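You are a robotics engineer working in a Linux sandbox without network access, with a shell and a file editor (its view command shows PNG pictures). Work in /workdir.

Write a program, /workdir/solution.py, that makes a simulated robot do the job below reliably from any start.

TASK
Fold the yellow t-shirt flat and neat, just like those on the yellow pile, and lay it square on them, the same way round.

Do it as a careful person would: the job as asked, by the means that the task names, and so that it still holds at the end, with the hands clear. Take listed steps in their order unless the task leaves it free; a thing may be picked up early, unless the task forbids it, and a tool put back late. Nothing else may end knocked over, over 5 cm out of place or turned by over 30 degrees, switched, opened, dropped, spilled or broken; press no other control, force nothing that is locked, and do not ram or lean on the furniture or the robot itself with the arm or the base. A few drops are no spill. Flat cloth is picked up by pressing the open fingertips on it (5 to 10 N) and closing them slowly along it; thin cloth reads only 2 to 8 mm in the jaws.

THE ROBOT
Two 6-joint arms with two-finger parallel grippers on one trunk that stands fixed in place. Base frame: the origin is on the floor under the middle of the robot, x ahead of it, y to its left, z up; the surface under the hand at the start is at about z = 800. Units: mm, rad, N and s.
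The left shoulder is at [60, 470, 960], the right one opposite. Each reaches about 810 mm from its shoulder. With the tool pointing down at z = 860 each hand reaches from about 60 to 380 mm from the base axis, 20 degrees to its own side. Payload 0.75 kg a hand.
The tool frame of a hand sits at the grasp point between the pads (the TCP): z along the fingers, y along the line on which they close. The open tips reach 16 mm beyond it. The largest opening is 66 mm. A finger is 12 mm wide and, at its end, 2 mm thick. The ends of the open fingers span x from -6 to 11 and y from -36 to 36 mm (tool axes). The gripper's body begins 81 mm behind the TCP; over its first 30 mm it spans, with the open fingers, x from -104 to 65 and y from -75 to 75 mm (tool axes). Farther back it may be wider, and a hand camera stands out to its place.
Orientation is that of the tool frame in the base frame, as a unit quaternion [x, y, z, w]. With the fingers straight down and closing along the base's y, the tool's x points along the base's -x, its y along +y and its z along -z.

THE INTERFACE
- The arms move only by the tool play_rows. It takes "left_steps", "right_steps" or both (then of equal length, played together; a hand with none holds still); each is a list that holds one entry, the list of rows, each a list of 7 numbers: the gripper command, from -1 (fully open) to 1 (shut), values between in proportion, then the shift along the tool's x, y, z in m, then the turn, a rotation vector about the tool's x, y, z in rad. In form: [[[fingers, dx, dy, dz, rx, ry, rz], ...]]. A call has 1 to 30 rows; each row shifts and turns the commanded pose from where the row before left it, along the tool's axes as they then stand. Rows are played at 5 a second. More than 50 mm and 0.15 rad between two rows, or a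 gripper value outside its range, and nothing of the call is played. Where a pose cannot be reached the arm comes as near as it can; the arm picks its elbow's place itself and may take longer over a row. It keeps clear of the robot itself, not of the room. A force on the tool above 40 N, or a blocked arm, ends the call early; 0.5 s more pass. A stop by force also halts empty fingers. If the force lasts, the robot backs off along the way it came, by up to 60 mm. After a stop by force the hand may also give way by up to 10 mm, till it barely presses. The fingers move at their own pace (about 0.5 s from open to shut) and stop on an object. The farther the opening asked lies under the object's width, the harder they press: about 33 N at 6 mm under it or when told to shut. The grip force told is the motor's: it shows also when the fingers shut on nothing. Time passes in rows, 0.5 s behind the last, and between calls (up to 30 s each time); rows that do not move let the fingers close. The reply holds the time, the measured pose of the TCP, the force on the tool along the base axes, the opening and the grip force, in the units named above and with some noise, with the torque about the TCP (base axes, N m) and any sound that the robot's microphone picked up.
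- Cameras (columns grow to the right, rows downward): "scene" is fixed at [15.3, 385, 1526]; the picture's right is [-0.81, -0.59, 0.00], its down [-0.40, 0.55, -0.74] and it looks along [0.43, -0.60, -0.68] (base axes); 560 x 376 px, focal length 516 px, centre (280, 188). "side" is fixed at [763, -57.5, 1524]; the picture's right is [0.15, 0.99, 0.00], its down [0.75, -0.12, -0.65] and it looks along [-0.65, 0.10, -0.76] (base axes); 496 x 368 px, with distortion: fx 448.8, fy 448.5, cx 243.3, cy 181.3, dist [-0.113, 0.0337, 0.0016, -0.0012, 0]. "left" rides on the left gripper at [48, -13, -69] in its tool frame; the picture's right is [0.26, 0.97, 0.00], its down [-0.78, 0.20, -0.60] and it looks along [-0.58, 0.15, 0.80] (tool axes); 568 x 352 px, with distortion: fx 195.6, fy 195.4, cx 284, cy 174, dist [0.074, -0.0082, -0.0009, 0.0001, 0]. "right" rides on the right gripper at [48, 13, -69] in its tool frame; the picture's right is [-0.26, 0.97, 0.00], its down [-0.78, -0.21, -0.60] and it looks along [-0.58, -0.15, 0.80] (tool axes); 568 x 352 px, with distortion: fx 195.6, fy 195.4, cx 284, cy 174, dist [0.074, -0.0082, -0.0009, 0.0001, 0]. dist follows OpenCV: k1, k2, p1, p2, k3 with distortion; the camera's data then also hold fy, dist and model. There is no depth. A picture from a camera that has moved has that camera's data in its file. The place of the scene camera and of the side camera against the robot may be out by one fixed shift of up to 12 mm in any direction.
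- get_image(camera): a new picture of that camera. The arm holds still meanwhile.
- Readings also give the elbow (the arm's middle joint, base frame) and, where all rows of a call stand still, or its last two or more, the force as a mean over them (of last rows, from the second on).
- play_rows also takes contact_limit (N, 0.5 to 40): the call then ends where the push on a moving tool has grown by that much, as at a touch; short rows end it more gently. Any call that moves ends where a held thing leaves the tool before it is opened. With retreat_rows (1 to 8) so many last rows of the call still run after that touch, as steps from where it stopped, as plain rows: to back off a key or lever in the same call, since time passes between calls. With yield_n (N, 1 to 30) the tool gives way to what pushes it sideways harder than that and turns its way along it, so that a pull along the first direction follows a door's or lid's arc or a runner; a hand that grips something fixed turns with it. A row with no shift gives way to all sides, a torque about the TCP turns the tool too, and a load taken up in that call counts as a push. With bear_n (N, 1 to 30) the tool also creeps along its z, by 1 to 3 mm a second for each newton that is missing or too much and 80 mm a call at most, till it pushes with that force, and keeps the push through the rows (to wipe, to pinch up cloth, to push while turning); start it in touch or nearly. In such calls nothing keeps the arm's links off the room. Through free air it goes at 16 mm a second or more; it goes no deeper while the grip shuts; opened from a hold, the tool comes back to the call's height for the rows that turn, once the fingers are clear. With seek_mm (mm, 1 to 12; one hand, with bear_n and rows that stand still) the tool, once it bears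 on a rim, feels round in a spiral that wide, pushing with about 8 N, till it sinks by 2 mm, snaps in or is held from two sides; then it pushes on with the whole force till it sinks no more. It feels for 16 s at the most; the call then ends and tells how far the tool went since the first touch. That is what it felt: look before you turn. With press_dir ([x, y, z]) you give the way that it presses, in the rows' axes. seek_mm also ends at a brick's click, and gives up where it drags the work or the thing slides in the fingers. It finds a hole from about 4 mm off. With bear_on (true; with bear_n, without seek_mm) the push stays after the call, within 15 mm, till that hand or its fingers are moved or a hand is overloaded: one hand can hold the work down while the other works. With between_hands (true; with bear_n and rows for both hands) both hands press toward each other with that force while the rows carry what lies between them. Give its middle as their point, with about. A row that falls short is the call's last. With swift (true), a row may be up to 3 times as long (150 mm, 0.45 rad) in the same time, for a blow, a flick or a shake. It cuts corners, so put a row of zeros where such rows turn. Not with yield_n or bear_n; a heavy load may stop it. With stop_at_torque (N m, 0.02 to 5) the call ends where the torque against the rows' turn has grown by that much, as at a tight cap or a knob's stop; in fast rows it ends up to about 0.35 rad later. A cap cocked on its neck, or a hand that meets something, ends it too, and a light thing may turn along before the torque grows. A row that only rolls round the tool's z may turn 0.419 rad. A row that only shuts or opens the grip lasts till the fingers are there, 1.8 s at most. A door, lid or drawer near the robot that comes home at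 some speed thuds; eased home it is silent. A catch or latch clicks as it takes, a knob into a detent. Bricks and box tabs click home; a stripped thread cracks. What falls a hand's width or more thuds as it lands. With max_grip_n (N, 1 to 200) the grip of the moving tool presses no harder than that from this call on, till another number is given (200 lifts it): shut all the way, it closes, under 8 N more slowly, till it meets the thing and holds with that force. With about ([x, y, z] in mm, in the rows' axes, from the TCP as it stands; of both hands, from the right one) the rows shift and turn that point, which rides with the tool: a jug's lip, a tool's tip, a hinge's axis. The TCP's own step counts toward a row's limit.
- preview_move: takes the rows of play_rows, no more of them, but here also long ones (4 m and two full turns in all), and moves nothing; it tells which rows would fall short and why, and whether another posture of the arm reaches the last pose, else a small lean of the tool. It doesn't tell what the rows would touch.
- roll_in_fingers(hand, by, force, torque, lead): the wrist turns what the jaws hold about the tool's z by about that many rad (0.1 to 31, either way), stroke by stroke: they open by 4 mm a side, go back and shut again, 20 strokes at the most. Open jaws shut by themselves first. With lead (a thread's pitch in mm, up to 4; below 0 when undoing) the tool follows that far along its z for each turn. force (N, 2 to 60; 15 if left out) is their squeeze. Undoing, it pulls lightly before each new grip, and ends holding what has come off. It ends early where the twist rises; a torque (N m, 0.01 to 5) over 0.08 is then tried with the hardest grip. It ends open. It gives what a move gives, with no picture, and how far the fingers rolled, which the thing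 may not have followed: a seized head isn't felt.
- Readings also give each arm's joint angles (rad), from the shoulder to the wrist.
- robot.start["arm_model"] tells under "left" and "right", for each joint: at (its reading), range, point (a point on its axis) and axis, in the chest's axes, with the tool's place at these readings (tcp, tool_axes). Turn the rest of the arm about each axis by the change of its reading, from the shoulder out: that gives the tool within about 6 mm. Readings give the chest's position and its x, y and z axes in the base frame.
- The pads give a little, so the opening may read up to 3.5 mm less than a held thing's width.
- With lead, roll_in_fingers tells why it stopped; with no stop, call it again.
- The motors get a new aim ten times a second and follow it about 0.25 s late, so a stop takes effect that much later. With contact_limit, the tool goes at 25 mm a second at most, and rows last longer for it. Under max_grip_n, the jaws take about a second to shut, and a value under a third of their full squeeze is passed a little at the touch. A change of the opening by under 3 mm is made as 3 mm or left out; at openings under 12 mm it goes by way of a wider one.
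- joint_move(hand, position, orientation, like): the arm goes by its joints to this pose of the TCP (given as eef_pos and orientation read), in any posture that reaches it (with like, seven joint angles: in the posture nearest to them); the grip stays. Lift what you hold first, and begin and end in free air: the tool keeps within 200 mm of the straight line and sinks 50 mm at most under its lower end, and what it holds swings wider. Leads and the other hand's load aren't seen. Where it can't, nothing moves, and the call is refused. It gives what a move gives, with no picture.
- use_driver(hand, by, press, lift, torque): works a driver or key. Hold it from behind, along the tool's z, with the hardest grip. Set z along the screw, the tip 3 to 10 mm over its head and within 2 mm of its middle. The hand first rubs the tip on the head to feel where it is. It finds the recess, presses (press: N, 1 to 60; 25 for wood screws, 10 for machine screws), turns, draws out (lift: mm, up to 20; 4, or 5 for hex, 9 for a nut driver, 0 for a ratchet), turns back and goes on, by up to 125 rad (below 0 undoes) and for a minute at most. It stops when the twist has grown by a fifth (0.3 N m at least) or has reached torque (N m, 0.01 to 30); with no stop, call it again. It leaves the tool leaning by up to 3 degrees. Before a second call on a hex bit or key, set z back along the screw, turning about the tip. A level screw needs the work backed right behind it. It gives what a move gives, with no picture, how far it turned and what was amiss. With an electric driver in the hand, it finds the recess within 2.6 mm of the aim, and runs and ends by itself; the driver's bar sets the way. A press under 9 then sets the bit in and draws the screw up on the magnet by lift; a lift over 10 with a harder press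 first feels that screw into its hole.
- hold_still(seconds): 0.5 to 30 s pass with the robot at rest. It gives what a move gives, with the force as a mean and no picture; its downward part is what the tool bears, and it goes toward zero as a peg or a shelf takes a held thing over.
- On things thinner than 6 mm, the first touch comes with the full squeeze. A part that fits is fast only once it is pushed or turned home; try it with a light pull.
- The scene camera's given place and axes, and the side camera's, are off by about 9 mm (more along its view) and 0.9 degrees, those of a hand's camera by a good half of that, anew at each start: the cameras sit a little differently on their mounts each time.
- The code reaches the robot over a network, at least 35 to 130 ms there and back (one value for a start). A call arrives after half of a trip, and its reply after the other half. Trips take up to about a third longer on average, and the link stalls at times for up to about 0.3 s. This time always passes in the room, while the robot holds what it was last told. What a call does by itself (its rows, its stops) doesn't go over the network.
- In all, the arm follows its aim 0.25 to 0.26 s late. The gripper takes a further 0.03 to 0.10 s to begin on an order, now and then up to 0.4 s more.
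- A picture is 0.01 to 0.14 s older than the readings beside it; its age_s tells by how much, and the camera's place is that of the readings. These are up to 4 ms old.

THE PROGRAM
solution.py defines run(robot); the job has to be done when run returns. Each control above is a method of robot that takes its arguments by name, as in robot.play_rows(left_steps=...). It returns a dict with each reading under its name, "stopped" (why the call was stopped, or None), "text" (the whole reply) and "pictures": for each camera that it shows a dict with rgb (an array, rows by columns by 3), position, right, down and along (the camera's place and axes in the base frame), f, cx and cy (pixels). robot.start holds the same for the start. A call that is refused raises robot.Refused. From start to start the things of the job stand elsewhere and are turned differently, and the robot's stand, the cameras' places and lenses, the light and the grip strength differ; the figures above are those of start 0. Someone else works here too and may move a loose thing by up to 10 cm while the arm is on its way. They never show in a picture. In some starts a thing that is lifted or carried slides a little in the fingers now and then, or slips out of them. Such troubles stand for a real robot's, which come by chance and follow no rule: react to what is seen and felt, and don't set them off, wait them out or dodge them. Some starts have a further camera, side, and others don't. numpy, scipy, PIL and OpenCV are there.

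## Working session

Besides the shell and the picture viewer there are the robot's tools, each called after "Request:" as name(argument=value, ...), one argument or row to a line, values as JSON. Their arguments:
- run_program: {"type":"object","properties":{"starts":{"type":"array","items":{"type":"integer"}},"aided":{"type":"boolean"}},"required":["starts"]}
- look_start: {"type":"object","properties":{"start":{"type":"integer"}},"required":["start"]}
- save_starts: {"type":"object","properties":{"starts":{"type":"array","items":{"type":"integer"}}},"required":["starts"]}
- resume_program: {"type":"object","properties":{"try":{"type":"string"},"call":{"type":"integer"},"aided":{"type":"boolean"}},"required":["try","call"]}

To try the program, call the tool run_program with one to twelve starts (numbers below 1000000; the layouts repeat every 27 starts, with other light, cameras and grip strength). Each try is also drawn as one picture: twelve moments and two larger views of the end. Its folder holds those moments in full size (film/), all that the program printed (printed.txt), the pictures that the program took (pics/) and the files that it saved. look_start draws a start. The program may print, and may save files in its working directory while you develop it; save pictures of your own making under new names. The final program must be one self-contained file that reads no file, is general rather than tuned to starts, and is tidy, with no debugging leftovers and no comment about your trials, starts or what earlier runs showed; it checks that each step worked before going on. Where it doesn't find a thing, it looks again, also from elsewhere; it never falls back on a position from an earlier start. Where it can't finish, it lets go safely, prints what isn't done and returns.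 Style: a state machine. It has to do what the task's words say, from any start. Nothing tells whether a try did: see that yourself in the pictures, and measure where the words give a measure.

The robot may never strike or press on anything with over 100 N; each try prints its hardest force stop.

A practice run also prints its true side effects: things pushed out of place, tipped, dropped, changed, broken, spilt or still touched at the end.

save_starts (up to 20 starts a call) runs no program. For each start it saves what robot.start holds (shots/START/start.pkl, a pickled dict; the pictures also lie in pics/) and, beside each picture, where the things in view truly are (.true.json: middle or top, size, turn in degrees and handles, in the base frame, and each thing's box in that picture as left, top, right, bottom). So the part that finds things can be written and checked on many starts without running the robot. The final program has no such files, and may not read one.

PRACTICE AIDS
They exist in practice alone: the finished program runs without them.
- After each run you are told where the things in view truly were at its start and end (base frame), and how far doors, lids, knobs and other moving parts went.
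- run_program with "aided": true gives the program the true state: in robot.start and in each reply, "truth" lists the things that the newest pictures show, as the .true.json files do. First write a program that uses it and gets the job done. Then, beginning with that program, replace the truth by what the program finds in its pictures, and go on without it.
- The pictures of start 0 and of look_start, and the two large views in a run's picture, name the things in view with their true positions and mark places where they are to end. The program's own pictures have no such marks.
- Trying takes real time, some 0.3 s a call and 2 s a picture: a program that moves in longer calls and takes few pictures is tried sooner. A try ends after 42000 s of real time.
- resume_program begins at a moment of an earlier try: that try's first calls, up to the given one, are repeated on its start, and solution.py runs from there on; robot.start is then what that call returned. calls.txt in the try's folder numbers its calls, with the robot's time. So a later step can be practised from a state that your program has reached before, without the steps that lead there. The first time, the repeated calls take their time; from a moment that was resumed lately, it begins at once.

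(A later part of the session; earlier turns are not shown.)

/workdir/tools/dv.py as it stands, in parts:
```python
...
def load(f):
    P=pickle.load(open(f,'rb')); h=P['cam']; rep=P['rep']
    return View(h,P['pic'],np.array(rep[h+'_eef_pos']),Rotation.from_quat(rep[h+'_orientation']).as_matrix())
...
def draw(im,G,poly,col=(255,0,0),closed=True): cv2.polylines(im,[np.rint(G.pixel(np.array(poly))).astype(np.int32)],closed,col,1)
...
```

View /workdir/view/a.png

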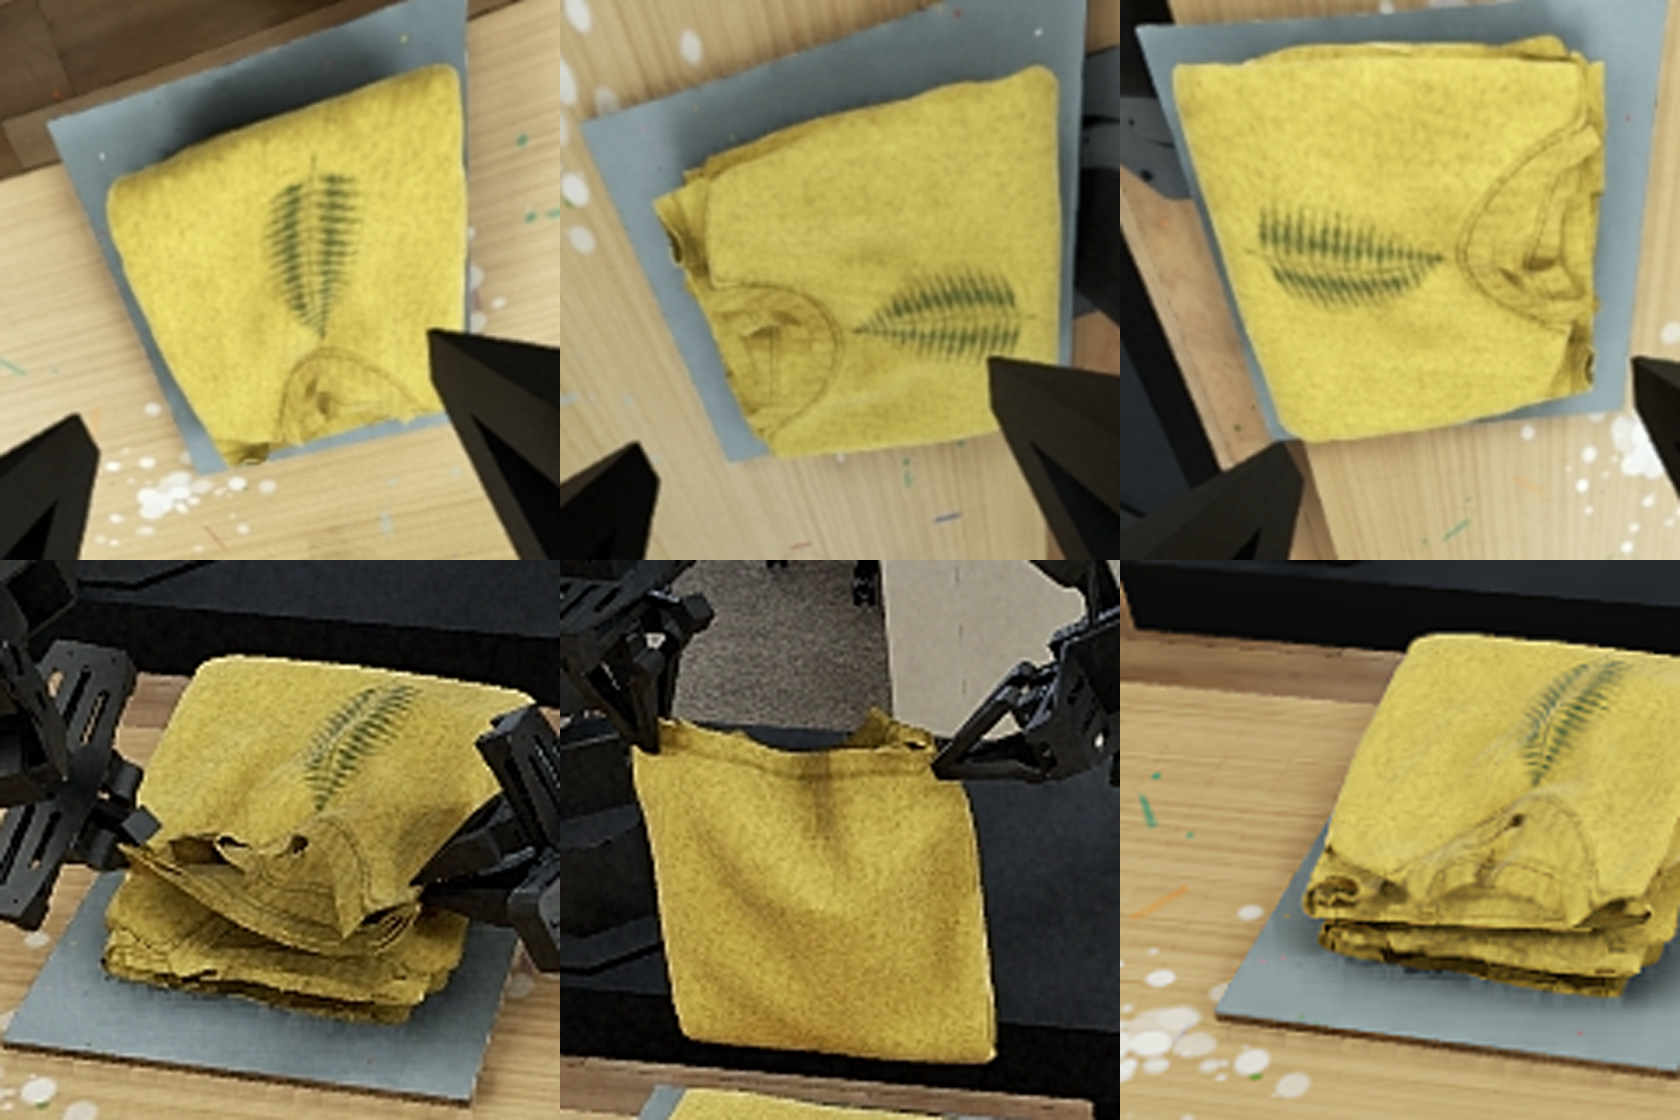

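```bash
cd /workdir; export OMP_NUM_THREADS=1
cat tools/dv.py | head -60; python3 - <<'E'
import json,glob,numpy as np
for s in range(27):
    T={}
    for f in glob.glob(f'shots/{s}/**/*.true.json',recursive=True):
        d=json.load(open(f)); d=d if isinstance(d,list) else d.get('things',d)
        for t in d: T[t['name']]=t
    b=T.get('shirt board'); sh=T.get('yellow t-shirt'); c=T.get('unstapled canvas')
    if b:
        a=np.radians(b['yaw']+90); print(s,b['centre'][:2],round(b['yaw']+90),'maxy',round(b['centre'][1]+135*np.cos(a)+155*abs(np.sin(a))),'shirt',sh['centre'][:2],'A',sh['own_corners'][2][:2],'canvas',c and (c['centre'][:2],c['size'][:2],c['yaw']))
    else: print(s,'no board',sh['centre'][:2])
E
```

```text
import pickle,glob,sys,time,os,json
for _f in sorted(glob.glob('/workdir/src/[a-y]_*.py')): exec(open(_f).read())
cv2.setNumThreads(1)
np.set_printoptions(precision=1,suppress=True,linewidth=200)
def load(f):
    P=pickle.load(open(f,'rb')); h=P['cam']; rep=P['rep']
    return View(h,P['pic'],np.array(rep[h+'_eef_pos']),Rotation.from_quat(rep[h+'_orientation']).as_matrix())
def calib(d):
    C=Calibration(); C.errors=pickle.load(open(d+'/cal.pk','rb')); return C
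def photo(views,G,height=804):
    out=np.zeros((*G.shape,3),np.float32); best=np.zeros(G.shape)
    for v in views:
        w=Sight.classify(v,G,height)[2]; f,s=v.flatten(v.rgb,G,height); w=np.where(s,w+1e-15,0)
        out[w>best]=f[w>best]; best=np.maximum(w,best)
    return np.ascontiguousarray(out.clip(0,255).astype(np.uint8))
def px(G,p): return tuple(int(round(a)) for a in G.pixel(p))
def draw(im,G,poly,col=(255,0,0),closed=True): cv2.polylines(im,[np.rint(G.pixel(np.array(poly))).astype(np.int32)],closed,col,1)
def dot(im,G,p,t='',col=(0,0,255)):
    cv2.circle(im,px(G,p),2,col,-1); cv2.putText(im,t,px(G,p),0,0.4,col,1)
def ticks(im,G):
    lo=G.place(np.array(G.shape[::-1])); hi=G.origin
    for x in range(int(np.ceil(lo[0]/100))*100,int(hi[0]),100):
        cv2.putText(im,str(x),(0,px(G,[x,0])[1]+4),0,0.33,(255,0,0),1)
        for y in range(int(np.ceil(lo[1]/100))*100,int(hi[1]),100): cv2.circle(im,px(G,[x,y]),1,(255,0,0),-1)
    for y in range(int(np.ceil(lo[1]/100))*100,int(hi[1]),100): cv2.putText(im,str(y),(px(G,[0,y])[0]-12,im.shape[0]-3),0,0.33,(255,0,0),1)
def sheet(ims, cols, out, labels=None):
    H=max(i.shape[0] for i in ims); W=max(i.shape[1] for i in ims)
    rows=-(-len(ims)//cols); S=np.zeros((rows*(H+2),min(cols,len(ims))*(W+2),3),np.uint8)
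    for k,i in enumerate(ims):
        i=np.ascontiguousarray(i if i.ndim==3 else np.dstack([i]*3))
        if labels: cv2.putText(i,str(labels[k]),(30,14),0,0.5,(255,0,255),2)
        S[k//cols*(H+2):k//cols*(H+2)+i.shape[0],k%cols*(W+2):k%cols*(W+2)+i.shape[1]]=i
    cv2.imwrite(out,S[...,::-1])
def runs(pat): return sorted(glob.glob(f'/workdir/runs/{pat}_start*'),key=lambda s:(s.split('_start')[0],int(s.split('start')[1])))
0 no board [436.0, -144.0]
1 no board [471.0, 54.0]
2 no board [487.0, -161.0]
3 no board [624.0, -256.0]
4 [491.0, -567.0] 15 maxy -396 shirt [487.0, -83.0] A [482.0, -190.0] canvas None
5 no board [454.0, -85.0]
6 no board [474.0, -53.0]
7 no board [483.0, -59.0]
8 no board [458.0, -162.0]
9 no board [521.0, -68.0]
10 no board [487.0, -157.0]
11 [480.0, -619.0] -18 maxy -443 shirt [498.0, -142.0] A [532.0, -244.0] canvas ([420.0, 450.0], [240.0, 180.0], 90.0)
12 no board [510.0, -56.0]
13 no board [481.0, -196.0]
14 no board [519.0, -148.0]
15 no board [493.0, -157.0]
16 no board [481.0, -172.0]
17 no board [467.0, -202.0]
18 no board [557.0, -201.0]
19 no board [493.0, -216.0]
20 no board [449.0, -95.0]
21 no board [437.0, -98.0]
22 no board [476.0, -219.0]
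23 no board [458.0, -274.0]
24 no board [481.0, -132.0]
25 no board [472.0, -147.0]
26 no board [510.0, -24.0]
```

```bash
cd /workdir; export OMP_NUM_THREADS=1; python3 tools/seq.py 010 all assess 2.0 "(240,760,-380,320)"
```

```text
(no output)
```

View /workdir/view/a.png

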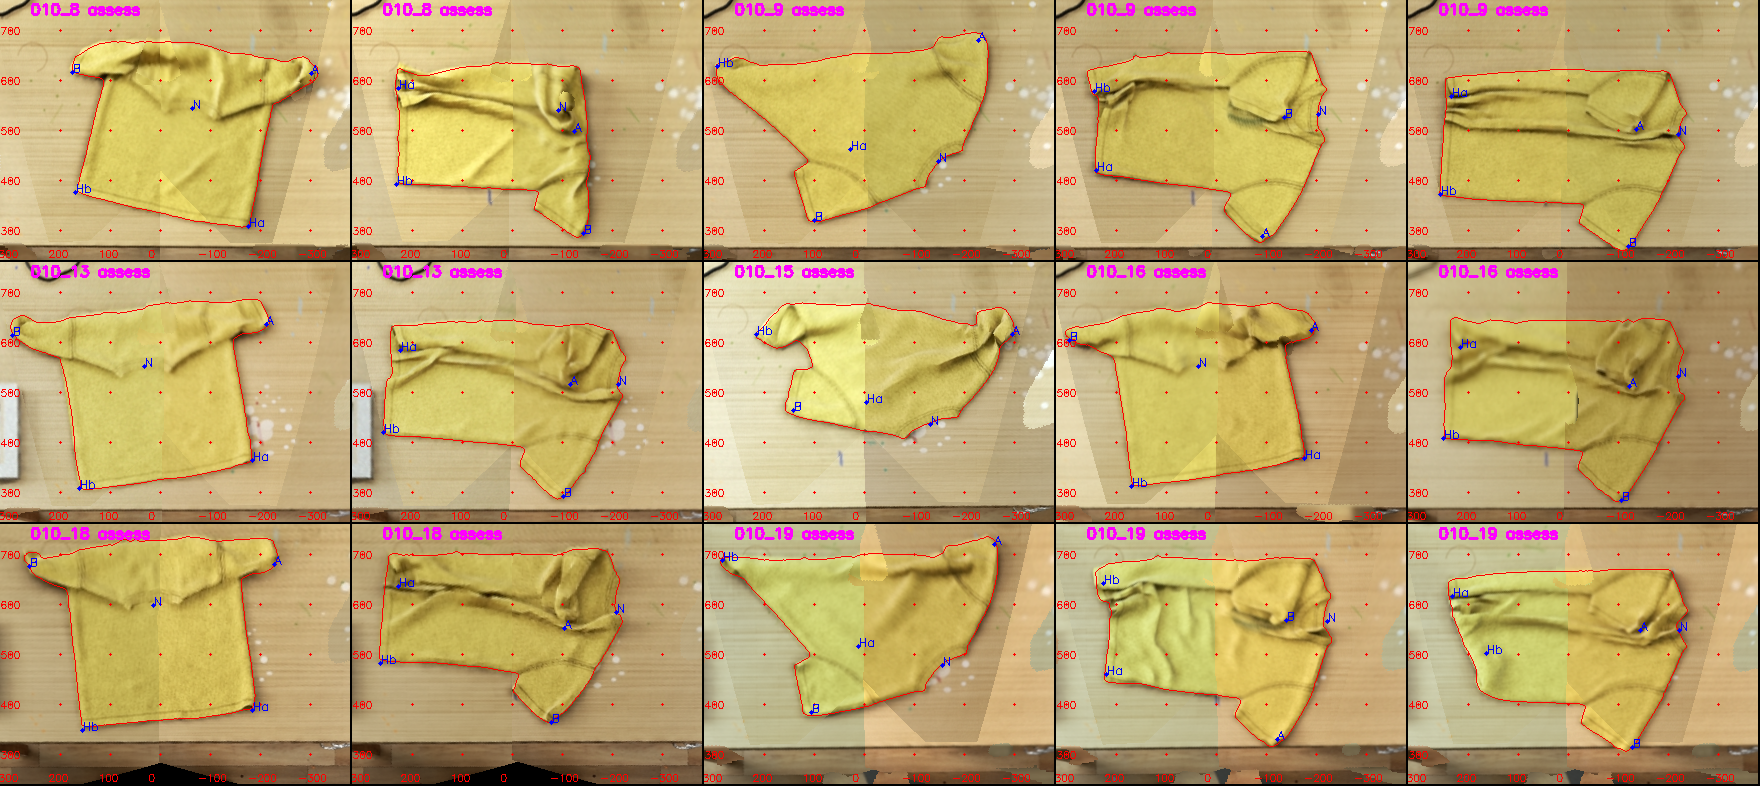

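```bash
cd /workdir && wc -l src/*.py dev/*.py tools/* && cat tools/build.sh
```

```text
   127 src/a_geom.py
   139 src/b_view.py
   236 src/c_sight.py
   344 src/d_arms.py
   360 src/e_job.py
    19 dev/cam.py
    23 dev/d3.py
    12 dev/d4.py
    16 dev/e1.py
    13 dev/e2.py
    27 dev/e3.py
    44 dev/e4.py
     3 dev/exp.py
    72 dev/hooks.py
    18 dev/kin.py
   107 dev/lib0.py
    10 dev/r1.py
    27 dev/r2.py
    30 dev/r3.py
    19 dev/r4.py
    19 dev/r5.py
    26 dev/r6.py
     2 tools/build.sh
    21 tools/calsag.py
    22 tools/caltest.py
    35 tools/chain.py
    20 tools/chainopt.py
    18 tools/common.py
     6 tools/crop.py
    41 tools/dry.py
    34 tools/dv.py
    55 tools/fitmodel.py
    19 tools/joints.py
    28 tools/joints2.py
    12 tools/mont.py
    18 tools/orth.py
    48 tools/reg.py
    19 tools/seq.py
    17 tools/sheet.py
     9 tools/sheet2.py
    22 tools/st.py
    15 tools/truepose.py
    10 tools/truths.py
  2162 total
#!/bin/bash
cd /workdir; cat src/[a-y]_*.py dev/hooks.py dev/$1.py > solution.py; python3 -m py_compile solution.py && echo built
```

```bash
cd /workdir && cat src/a_geom.py src/b_view.py
```

```text
"""Fold the yellow t-shirt and lay it on the yellow pile.

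Lengths are in mm, angles in degrees unless a name says otherwise; all places are in the base frame.
"""
from typing import NamedTuple

import cv2
import numpy as np
from scipy.spatial import cKDTree
from scipy.spatial.transform import Rotation

TABLE = 800.0
HANDS = ('left', 'right')
OTHER = {'left': 'right', 'right': 'left'}
SIDE = {'left': 1.0, 'right': -1.0}
SHOULDER = {'left': np.array([60.0, 470.0, 960.0]), 'right': np.array([60.0, -470.0, 960.0])}
UPPER_ARM, FOREARM, HAND, CRANK = 305.9, 300.0, 200.0, 0.196
JOINT_LOW = np.array([-3.0, -1.81, 0.35, -3.0, -1.8, -3.0])
JOINT_HIGH = np.array([3.0, 1.2, 3.05, 3.0, 2.17, 3.0])
UP = np.array([0.0, 0.0, 1.0])
AHEAD, LEFT = np.array([1.0, 0.0]), np.array([0.0, 1.0])


# ---------------------------------------------------------------- geometry

def unit(v):
    return np.asarray(v, float) / max(np.linalg.norm(v), 1e-9)


def heading(v):
    return float(np.degrees(np.arctan2(v[1], v[0])))


def direction(angle):
    return np.array([np.cos(np.radians(angle)), np.sin(np.radians(angle))])


def left_of(v):
    return np.array([-v[1], v[0]])


def wrap(angle, period=360.0):
    return (angle + period / 2) % period - period / 2


def turn(vector):
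    return Rotation.from_rotvec(np.radians(vector)).as_matrix()


def tool_axes(yaw, lean=0.0, toward=0.0):
    """Fingers down and closing along y, turned by yaw, then leaning their tips toward a heading."""
    x, y = direction(toward)
    return turn([y * lean, -x * lean, 0.0]) @ turn(UP * yaw) @ np.diag([-1.0, 1.0, -1.0])


def joint_angles(hand, place, axes):
    """Waist, shoulder, elbow, roll, pitch and turn (rad) for a tool pose; None if it is too far."""
    wrist = place - HAND * axes[:, 2] - SHOULDER[hand]
    waist, out = np.arctan2(wrist[1], wrist[0]), np.hypot(wrist[0], wrist[1])
    cosine = (wrist @ wrist - UPPER_ARM ** 2 - FOREARM ** 2) / (2 * UPPER_ARM * FOREARM)
    if abs(cosine) > 1:
        return None
    elbow = np.arccos(cosine)
    shoulder = np.arctan2(out, wrist[2]) - np.arctan2(FOREARM * np.sin(elbow), UPPER_ARM + FOREARM * cosine)
    m = Rotation.from_euler('ZY', [waist, shoulder + elbow]).as_matrix().T @ axes
    roll, pitch, spin = np.arctan2(m[1, 2], m[0, 2]), np.arccos(np.clip(m[2, 2], -1, 1)), np.arctan2(m[2, 1], -m[2, 0])
    if abs(roll) > np.pi / 2 + 0.6:
        roll, pitch, spin = roll - np.sign(roll) * np.pi, -pitch, spin - np.sign(spin) * np.pi
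    return np.array([waist, shoulder - CRANK, elbow + CRANK, roll, pitch, spin])


def joint_margin(hand, place, axes):
    q = joint_angles(hand, place, axes)
    return -1.0 if q is None else float(np.minimum(q - JOINT_LOW, JOINT_HIGH - q).min())


def joint_lines(hand, place, axes):
    """The direction of each joint's axis and a point on it."""
    q = joint_angles(hand, place, axes)
    if q is None:
        return np.zeros((6, 3)), np.zeros((6, 3))
    out = np.array([np.cos(q[0]), np.sin(q[0]), 0.0])
    across, base = np.cross(UP, out), SHOULDER[hand]
    elbow = base + UPPER_ARM * (out * np.sin(q[1] + CRANK) + UP * np.cos(q[1] + CRANK))
    fore = out * np.sin(q[1] + q[2]) + UP * np.cos(q[1] + q[2])
    wrist = elbow + FOREARM * fore
    pitch = Rotation.from_rotvec(fore * q[3]).apply(across)
    return np.array([UP, across, across, fore, pitch, axes[:, 2]]), np.array([base, base, elbow, wrist, wrist, wrist])


def displaced(lines, offsets, place):
    """Where joint offsets (degrees) carry a point of the hand, and how they turn the hand."""
    rotation = np.eye(3)
    for step, point in zip(turn(lines[0] * offsets[:, None])[::-1], lines[1][::-1]):
        place, rotation = point + step @ (place - point), step @ rotation
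    return place, rotation


class Grid:
    """A raster on a level plane: rows run from far to near, columns from left to right."""

    def __init__(self, near, far, right, left, step):
        self.origin, self.step = np.array([far, left], float), step
        self.shape = (int((far - near) / step), int((left - right) / step))
        self.places = self.place(np.stack(np.indices(self.shape)[::-1], -1))

    def place(self, pixel):
        return self.origin - np.asarray(pixel, float)[..., ::-1] * self.step

    def pixel(self, place):
        return ((self.origin - np.asarray(place, float)[..., :2]) / self.step)[..., ::-1]

    def read(self, image, place):
        u, v = np.moveaxis(np.rint(self.pixel(place)).astype(int), -1, 0)
        return image[np.clip(v, 0, self.shape[0] - 1), np.clip(u, 0, self.shape[1] - 1)]

    def fill(self, polygon):
        image = np.zeros(self.shape, np.uint8)
        return cv2.fillPoly(image, [np.rint(self.pixel(polygon) * 8).astype(np.int32)], 1, shift=3) > 0


def disc(radius):
    return cv2.getStructuringElement(cv2.MORPH_ELLIPSE, (2 * int(radius) + 1,) * 2)


def morph(mask, operation, radius):
    return cv2.morphologyEx(mask.astype(np.uint8), operation, disc(radius)) > 0


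# ---------------------------------------------------------------- cameras

class View:
    """A picture from a hand's camera, with the pose that the motors told for it."""

    def __init__(self, hand, picture, place, axes):
        self.hand, self.picture, self.tool = hand, picture, axes
        self.lines = joint_lines(hand, place, axes)
        self.told = np.array(picture['position'], float), np.column_stack([picture[k] for k in ('right', 'down', 'along')])
        self.position, self.axes = self.told
        self.rgb = np.asarray(picture['rgb'], np.float32)

    def pose(self, errors):
        """The camera's pose under six joint offsets and the turn and shift of its mount."""
        position, rotation = displaced(self.lines, errors[:6], self.told[0] + self.tool @ errors[9:])
        return position, rotation @ turn(self.tool @ errors[6:9]) @ self.told[1]

    def project(self, points):
        x, y, z = np.moveaxis((points - self.position) @ self.axes, -1, 0)
        x, y = x / np.maximum(z, 1e-3), y / np.maximum(z, 1e-3)
        seen = (z > 1) & (x * x + y * y < 3.2)
        r2 = np.minimum(x * x + y * y, 4.0)
        k1, k2, p1, p2, k3 = self.picture.get('dist', np.zeros(5))
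        k = 1 + r2 * (k1 + r2 * (k2 + r2 * k3))
        x, y = x * k + 2 * p1 * x * y + p2 * (r2 + 2 * x * x), y * k + p1 * (r2 + 2 * y * y) + 2 * p2 * x * y
        u = self.picture['cx'] + self.picture['f'] * x
        v = self.picture['cy'] + self.picture.get('fy', self.picture['f']) * y
        return u, v, seen & (u >= 1) & (u <= self.rgb.shape[1] - 2) & (v >= 1) & (v <= self.rgb.shape[0] - 2)

    def flatten(self, image, grid, height=TABLE):
        """The image as it falls on a level plane, and where it does."""
        u, v, seen = self.project(np.dstack([grid.places, np.full(grid.shape, height)]))
        u, v = (np.where(seen, w, -9).astype(np.float32) for w in (u, v))
        return cv2.remap(image.astype(np.float32), u, v, cv2.INTER_LINEAR), seen

    def rays(self, places, height=TABLE):
        return (np.column_stack([places, np.full(len(places), height)]) - self.position) @ self.axes


def landing(position, axes, rays, height=TABLE):
    rays = rays @ axes.T
    return position[:2] + rays[:, :2] * (height - position[2]) / rays[:, 2:]


class Calibration:
    """The offsets of each arm's joints and camera, found by making pictures of the bench agree."""

    SPREAD = np.array([1.0, 0.5, 0.5, 2.2, 1.8, 2.5, 0.35, 0.35, 0.35, 3.0, 3.0, 3.0])
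    GRID = Grid(250, 830, -800, 480, 2.5)
    PATCH = 13

    def __init__(self):
        self.errors = {hand: np.zeros(12) for hand in HANDS}

    def correct(self, view):
        view.position, view.axes = view.pose(self.errors[view.hand])
        return view

    def true_pose(self, hand, place, axes):
        place, rotation = displaced(joint_lines(hand, place, axes), self.errors[hand][:6], place)
        return place, rotation @ axes

    def motor_pose(self, hand, place, axes):
        place, rotation = displaced(joint_lines(hand, place, axes), -self.errors[hand][:6], place)
        return place, rotation @ axes

    def texture(self, view):
        """The bench's grain and marks seen from above, without cloth and fingers."""
        smooth = cv2.GaussianBlur(view.rgb, (0, 0), 1.5) + 2
        foreign = (smooth[..., 2] < 0.53 * smooth[..., 1]) | (smooth.max(-1) < 70)
        foreign = morph(morph(foreign, cv2.MORPH_OPEN, 3), cv2.MORPH_DILATE, 6)
        tone = np.log(view.rgb[..., 1] + 5) + np.log(view.rgb[..., 2] + 5)
        flat, seen = view.flatten(np.dstack([tone, foreign]), self.GRID)
        steep = np.linalg.norm(self.GRID.places - view.position[:2], axis=-1) < 1.7 * (view.position[2] - TABLE)
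        good = (seen & steep & (flat[..., 1] < 0.01)).astype(np.float32)
        fine, coarse = (cv2.GaussianBlur(flat[..., 0] * good, (0, 0), s) / (cv2.GaussianBlur(good, (0, 0), s) + 1e-6)
                        for s in (1.0, 5.0))
        image = (np.tanh((fine - coarse) / 0.15) * good).astype(np.float32)
        inner = cv2.erode(good, np.ones((self.PATCH + 6,) * 2), borderValue=0).astype(np.uint8)
        marks = cv2.goodFeaturesToTrack(image, 50, 0.01, 11, mask=inner, blockSize=9)
        return image, inner, np.zeros((0, 2), int) if marks is None else marks[:, 0].astype(int)

    def match(self, first, second, reach):
        """Rows of (pixel in the first, pixel in the second, sharpness along both axes)."""
        half, rows = self.PATCH, []
        source, target = np.pad(first[0], half), np.pad(second[0], half + reach)
        for u, v in first[2]:
            if not second[1][v, u]:
                continue
            score = cv2.matchTemplate(target[v:v + 2 * (half + reach) + 1, u:u + 2 * (half + reach) + 1],
                                      source[v:v + 2 * half + 1, u:u + 2 * half + 1], cv2.TM_CCOEFF_NORMED)
            _, best, _, (i, j) = cv2.minMaxLoc(score)
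            if best < 0.6 or min(i, j) == 0 or max(i, j) == 2 * reach:
                continue
            before, after = np.array([score[j, i - 1], score[j - 1, i]]), np.array([score[j, i + 1], score[j + 1, i]])
            bend = 2 * best - before - after + 1e-5
            found = np.array([u + i - reach, v + j - reach]) + (after - before) / (2 * bend)
            rows.append([u, v, *found, *np.sqrt(np.minimum(bend, 0.08) / (1.1 - best))])
        return np.array(rows).reshape(-1, 6)

    def solve(self, views):
        """Fits the offsets; returns how many marks agree afterwards."""
        agreed = 0
        for reach, scales in ((24, (15, 6, 3)), (10, (4, 2)), (4, (1.5,))):
            textures = [self.texture(self.correct(view)) for view in views]
            links = []
            for a, b in np.ndindex(len(views), len(views)):
                rows = self.match(textures[a], textures[b], reach) if a != b else []
                if len(rows):
                    links.append((a, b, views[a].rays(self.GRID.place(rows[:, :2])),
                                  views[b].rays(self.GRID.place(rows[:, 2:4])), rows[:, :3:-1]))
            if not links:
                return 0
            for scale in scales:
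                agreed = self.adjust(views, links, scale)
        for view in views:
            self.correct(view)
        return agreed

    def adjust(self, views, links, scale):
        spread = np.tile(self.SPREAD, 2)

        def gaps(x):
            poses = [view.pose(x.reshape(2, 12)[HANDS.index(view.hand)]) for view in views]
            return np.vstack([(landing(*poses[a], p) - landing(*poses[b], q)) * w for a, b, p, q, w in links])

        x = np.concatenate([self.errors[hand] for hand in HANDS])
        gap = gaps(x)
        slope = np.stack([(gaps(x + 0.01 * step) - gap) / 0.01 for step in np.eye(24)], -1)
        change = np.zeros(24)
        for _ in range(12):
            miss = np.linalg.norm(gap + slope @ change, axis=1)
            weight = 1 / (1 + (miss / scale) ** 2) / (3 * scale)
            change = np.linalg.lstsq(np.vstack([(slope * weight[:, None, None]).reshape(-1, 24), np.diag(1 / spread)]),
                                     np.concatenate([-(gap * weight[:, None]).ravel(), -x / spread]), rcond=None)[0]
        self.errors = dict(zip(HANDS, (x + change).reshape(2, 12)))
        return int((miss < 1.5).sum())
```

```bash
cd /workdir && cat src/c_sight.py
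```

```text
# ---------------------------------------------------------------- seeing cloth

class Sight:
    """What some views show together on a level plane: yellow cloth, the ink of its print and bare ground."""

    def __init__(self, views, grid, height=TABLE + 4):
        self.grid = grid
        total, share, inked = np.zeros((3, *grid.shape), np.float32)
        self.bare = np.zeros(grid.shape, bool)
        for view in views:
            yellow, ink, weight = self.classify(view, grid, height)
            total += weight
            share += weight * yellow
            inked += weight * ink
            self.bare |= (yellow < 0.15) & (weight > 0.1 * weight.max())
        self.seen = total > 0
        self.yellow = self.seen & (share > 0.5 * total) & ~self.bare
        self.ink = inked / (total + 1e-12)

    @staticmethod
    def classify(view, grid, height):
        """How yellow (0 to 1) each cell looks, how much darker than a fold's warm shade, and how sharply the view sees it."""
        tone = np.log(cv2.GaussianBlur(view.rgb, (0, 0), 0.6) + 8)
        redness, warmth = tone[..., 0] - tone[..., 1], tone[..., 1] - tone[..., 2]
        light = cv2.GaussianBlur(view.rgb.max(-1), (0, 0), 1.0)
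        dark = light < 0.45 * np.percentile(light, 85)
        fingers = morph(morph(dark, cv2.MORPH_OPEN, 3), cv2.MORPH_DILATE, 4)
        flat, seen = view.flatten(np.dstack([warmth - 1.5 * redness, tone @ (-1.0, 0.4, 0.27), fingers]), grid, height)
        seen &= flat[..., 2] < 0.01
        drop = view.position[2] - height
        distance = np.hypot(np.linalg.norm(grid.places - view.position[:2], axis=-1), drop)
        seen &= distance < 2.3 * drop
        if seen.sum() < 500:
            return np.zeros((3, *grid.shape), np.float32)
        index = flat[..., 0]
        wood = np.percentile(index[seen], 20)
        wood = np.median(index[seen & (index < wood + 0.12)])
        coloured = seen & (index > wood + 0.18)
        if coloured.sum() < 200:
            return np.zeros(grid.shape), np.zeros(grid.shape), seen * (drop / distance ** 2) ** 2
        cloth = np.percentile(index[coloured], 30)
        yellow = np.clip((index - wood) / (cloth - wood), 0, 1)
        return yellow, flat[..., 1] - np.median(flat[..., 1][coloured]), seen * (drop / distance ** 2) ** 2

    def patches(self, least=4000.0):
        """The patches of cloth larger than an area, the largest first."""
        mask = morph(morph(self.yellow, cv2.MORPH_CLOSE, 2), cv2.MORPH_OPEN, 2)
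        outlines, _ = cv2.findContours(mask.astype(np.uint8), cv2.RETR_EXTERNAL, cv2.CHAIN_APPROX_NONE)
        found = [Patch(self, self.grid.place(o[:, 0])) for o in outlines if cv2.contourArea(o) * self.grid.step ** 2 > least]
        return sorted(found, key=lambda patch: -patch.area)


class Box(NamedTuple):
    centre: np.ndarray
    along: np.ndarray
    length: float
    width: float

    def point(self, along=0.0, across=0.0):
        return self.centre + self.along * along + left_of(self.along) * across


class Patch:
    """The outline of a piece of cloth."""

    def __init__(self, sight, outline):
        self.sight, self.grid, self.outline = sight, sight.grid, outline
        self.mask = self.grid.fill(outline)
        self.points = self.grid.places[self.mask]
        self.area = len(self.points) * self.grid.step ** 2
        self.centre = self.points.mean(0)
        rim = morph(self.mask, cv2.MORPH_DILATE, 2) & ~self.mask
        self.hidden = max(float((~sight.seen[part]).mean()) for part in (rim, self.mask))

    def tip(self, way, near=None, within=np.inf):
        """The point of the outline that lies farthest along a direction."""
        ring = resampled(self.outline, 2.0)
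        if near is not None:
            gap = np.linalg.norm(ring - near, axis=1)
            ring = ring[gap <= max(within, gap.min())]
        reach = ring @ way
        close = (reach > reach.max() - 3) & (np.linalg.norm(ring - ring[np.argmax(reach)], axis=1) < 20)
        return ring[close].mean(0)

    def inner_tip(self, way, depth):
        """The point farthest along a direction that lies this deep inside the outline."""
        deep = cv2.distanceTransform(self.mask.astype(np.uint8), cv2.DIST_L2, 5) * self.grid.step >= depth
        points = self.grid.places[deep] if deep.any() else self.points
        return points[points @ way > (points @ way).max() - 2].mean(0)

    def end(self, way, place):
        """Where the cloth ends along a direction, on the line through a place."""
        line = self.points[np.abs((self.points - place) @ left_of(way)) < 6]
        return place + way * ((line - place) @ way).max(initial=0.0)

    def print_near(self, place, within):
        """The darkest spot of ink near a place, and how much it stands out from the cloth round it."""
        inner = (morph(self.mask, cv2.MORPH_ERODE, 4) & self.sight.seen).astype(np.float32)
        ink = np.clip(self.sight.ink, -0.1, 0.2) * inner
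        spot, wide = (cv2.GaussianBlur(ink, (0, 0), s / self.grid.step) / (cv2.GaussianBlur(inner, (0, 0), s / self.grid.step) + 0.1)
                      for s in (11.0, 40.0))
        near = np.linalg.norm(self.grid.places - place, axis=-1) < within
        _, strength, _, pixel = cv2.minMaxLoc((spot - wide) * near)
        return self.grid.place(pixel), strength

    def around(self, place, radius):
        return self.points[np.linalg.norm(self.points - place, axis=1) < radius]

    def box(self, way):
        """The smallest rectangle round the patch, its first axis being the one nearest to a direction."""
        angle = cv2.minAreaRect(self.outline.astype(np.float32))[2]
        along = direction(heading(way) + wrap(angle - heading(way), 90))
        axes = np.array([along, left_of(along)])
        low, high = (self.outline @ axes.T).min(0), (self.outline @ axes.T).max(0)
        return Box((low + high) / 2 @ axes, along, *(high - low))

    def flaps(self):
        """(end, outward direction, score) of the parts that stick out; those between two notches come first."""
        ring = resampled(self.outline, 3.0)
        hull = cv2.convexHull(ring.astype(np.float32))
        depth = np.array([cv2.pointPolygonTest(hull, point, True) for point in ring.tolist()])
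        around = np.arange(1, 34)
        found = []
        for i in np.flatnonzero(depth < 2.0):
            before, after = (i - around) % len(ring), (i + around) % len(ring)
            notches = np.array([before[np.argmax(depth[before] + around * 0.05)], after[np.argmax(depth[after] + around * 0.05)]])
            root, chord = ring[notches].mean(0), np.diff(ring[notches], axis=0)[0]
            way = unit([chord[1], -chord[0]])
            way *= np.sign(way @ (ring[i] - root) + 1e-9)
            part = ring[np.concatenate([before, after])]
            middle = part[np.argmin(np.abs((part - root) @ unit(chord)) + 1e3 * ((part - root) @ way < 0))]
            length = (middle - root) @ way
            found.append((middle, way, 3 * depth[notches].min() + 40 * length / (np.linalg.norm(chord) + 20)))
        flaps = []
        for flap in sorted(found, key=lambda flap: -flap[2]):
            if all(np.linalg.norm(flap[0] - other[0]) > 60 for other in flaps):
                flaps.append(flap)
        return flaps


def resampled(outline, step):
    """A closed outline, smoothed a little, with evenly spaced points."""
    ring = sum(np.roll(outline, shift, 0) for shift in range(-2, 3)) / 5
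    ring = np.vstack([ring, ring[:1]])
    run = np.concatenate([[0.0], np.cumsum(np.linalg.norm(np.diff(ring, axis=0), axis=1))])
    return np.column_stack([np.interp(np.arange(0, run[-1], step), run, column) for column in ring.T])


# One side of a flat t-shirt: along the seam from the hem, and outward from the seam.
BODY_WIDTH = 348.0
ARMPIT, CUFF_LOW, CUFF_TOP, SHOULDER_END = np.array([(288.0, 0.0), (287.0, 36.0), (374.0, 86.0), (432.0, 0.0)])
SIDE_LINE = np.vstack([np.linspace((60.0, 0.0), ARMPIT, 14), np.linspace(ARMPIT, CUFF_LOW, 5),
                       np.linspace(CUFF_LOW, CUFF_TOP, 9), np.linspace(CUFF_TOP, SHOULDER_END, 9)])
HEM_LINE = np.vstack([np.linspace((180.0, 0.0), (0.0, 0.0), 10), np.linspace((0.0, 0.0), (0.0, -BODY_WIDTH), 17),
                      np.linspace((0.0, -BODY_WIDTH), (180.0, -BODY_WIDTH), 10)])


class Side(NamedTuple):
    """A side seam with its sleeve, as found in an outline."""
    origin: np.ndarray
    along: np.ndarray
    out: np.ndarray
    misfit: float

    def place(self, local):
        return self.origin + np.asarray(local) @ np.array([self.along, self.out])

    def local(self, place):
        return (place - self.origin) @ np.array([self.along, self.out]).T

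    def opposite(self):
        return self._replace(origin=self.place((0.0, -BODY_WIDTH)), out=-self.out)


def find_sides(patch, line, anchor):
    """Where a line of the shirt's pattern lies on the outline, the best fit first.

    The anchor is a distance from the hem at which the line has 180 mm of straight seam behind it.
    """
    ring = resampled(patch.outline, 3.0)
    tree = cKDTree(ring)
    turning = np.sign(cv2.contourArea(ring.astype(np.float32), True))
    guesses = []
    for i in range(0, len(ring), 2):
        for way in (1, -1):
            along = unit(ring[i] - ring[(i - 60 * way) % len(ring)])
            side = Side(ring[i] - along * anchor, along, -left_of(along) * way * turning, 0.0)
            guesses.append(side._replace(misfit=np.minimum(tree.query(side.place(line))[0], 30).mean()))
    fitted = []
    for side in sorted(guesses, key=lambda side: side.misfit)[:16]:
        for _ in range(12):
            points = side.place(line)
            gap, nearest = tree.query(points)
            weight = 1 / (1 + (gap / 8) ** 2)
            mine, theirs = (np.average(p, 0, weight) for p in (points, ring[nearest]))
            m = ((points - mine) * weight[:, None]).T @ (ring[nearest] - theirs)
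            spin = turn(UP * heading([m[0, 0] + m[1, 1], m[0, 1] - m[1, 0]]))[:2, :2]
            side = Side(theirs + spin @ (side.origin - mine), spin @ side.along, spin @ side.out, np.sqrt((gap ** 2).mean()))
        fitted.append(side)
    sides = []
    for side in sorted(fitted, key=lambda side: side.misfit):
        if all(np.linalg.norm(side.place(CUFF_TOP) - other.place(CUFF_TOP)) > 60 for other in sides):
            sides.append(side)
    return sides


# ---------------------------------------------------------------- seeing the pile's board

BOARD_LENGTH, BOARD_WIDTH, BOARD_TOP = 310.0, 270.0, TABLE + 9


def find_board(views, grid):
    """The rectangle that has the board's grey-blue inside its rim and wood outside, and the share of the rim that shows so."""
    total, votes = np.zeros((2, *grid.shape), np.float32)
    for view in views:
        yellow, _, weight = Sight.classify(view, grid, BOARD_TOP)
        weight = weight * (yellow < 0.3)
        tone = np.log(cv2.GaussianBlur(view.rgb, (0, 0), 0.8) + 8)
        blue = view.flatten(tone[..., 2] - tone[..., 0], grid, BOARD_TOP)[0]
        if (weight > 0).sum() > 500:
            total += weight
            votes += weight * np.clip((blue - np.median(blue[weight > 0])) / 0.2 - 1, -1, 1)
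    votes /= total + 1e-12
    stencil = Grid(-220, 222, -220, 222, grid.step)
    middle = stencil.places.mean((0, 1))
    best = (-np.inf,)
    for angle in np.arange(-45.0, 45.0, 1.5):
        along = direction(angle)
        depth = np.minimum(BOARD_LENGTH / 2 - np.abs((stencil.places - middle) @ along),
                           BOARD_WIDTH / 2 - np.abs((stencil.places - middle) @ left_of(along)))
        rim = (np.clip(depth / 2, -1, 1) * (np.abs(depth) < 12)).astype(np.float32)
        _, score, _, pixel = cv2.minMaxLoc(cv2.filter2D(votes, -1, rim / np.abs(rim).sum(), borderType=cv2.BORDER_CONSTANT))
        best = max(best, (score, angle, pixel))
    return Box(grid.place(best[2]), direction(best[1]), BOARD_LENGTH, BOARD_WIDTH), best[0]
```

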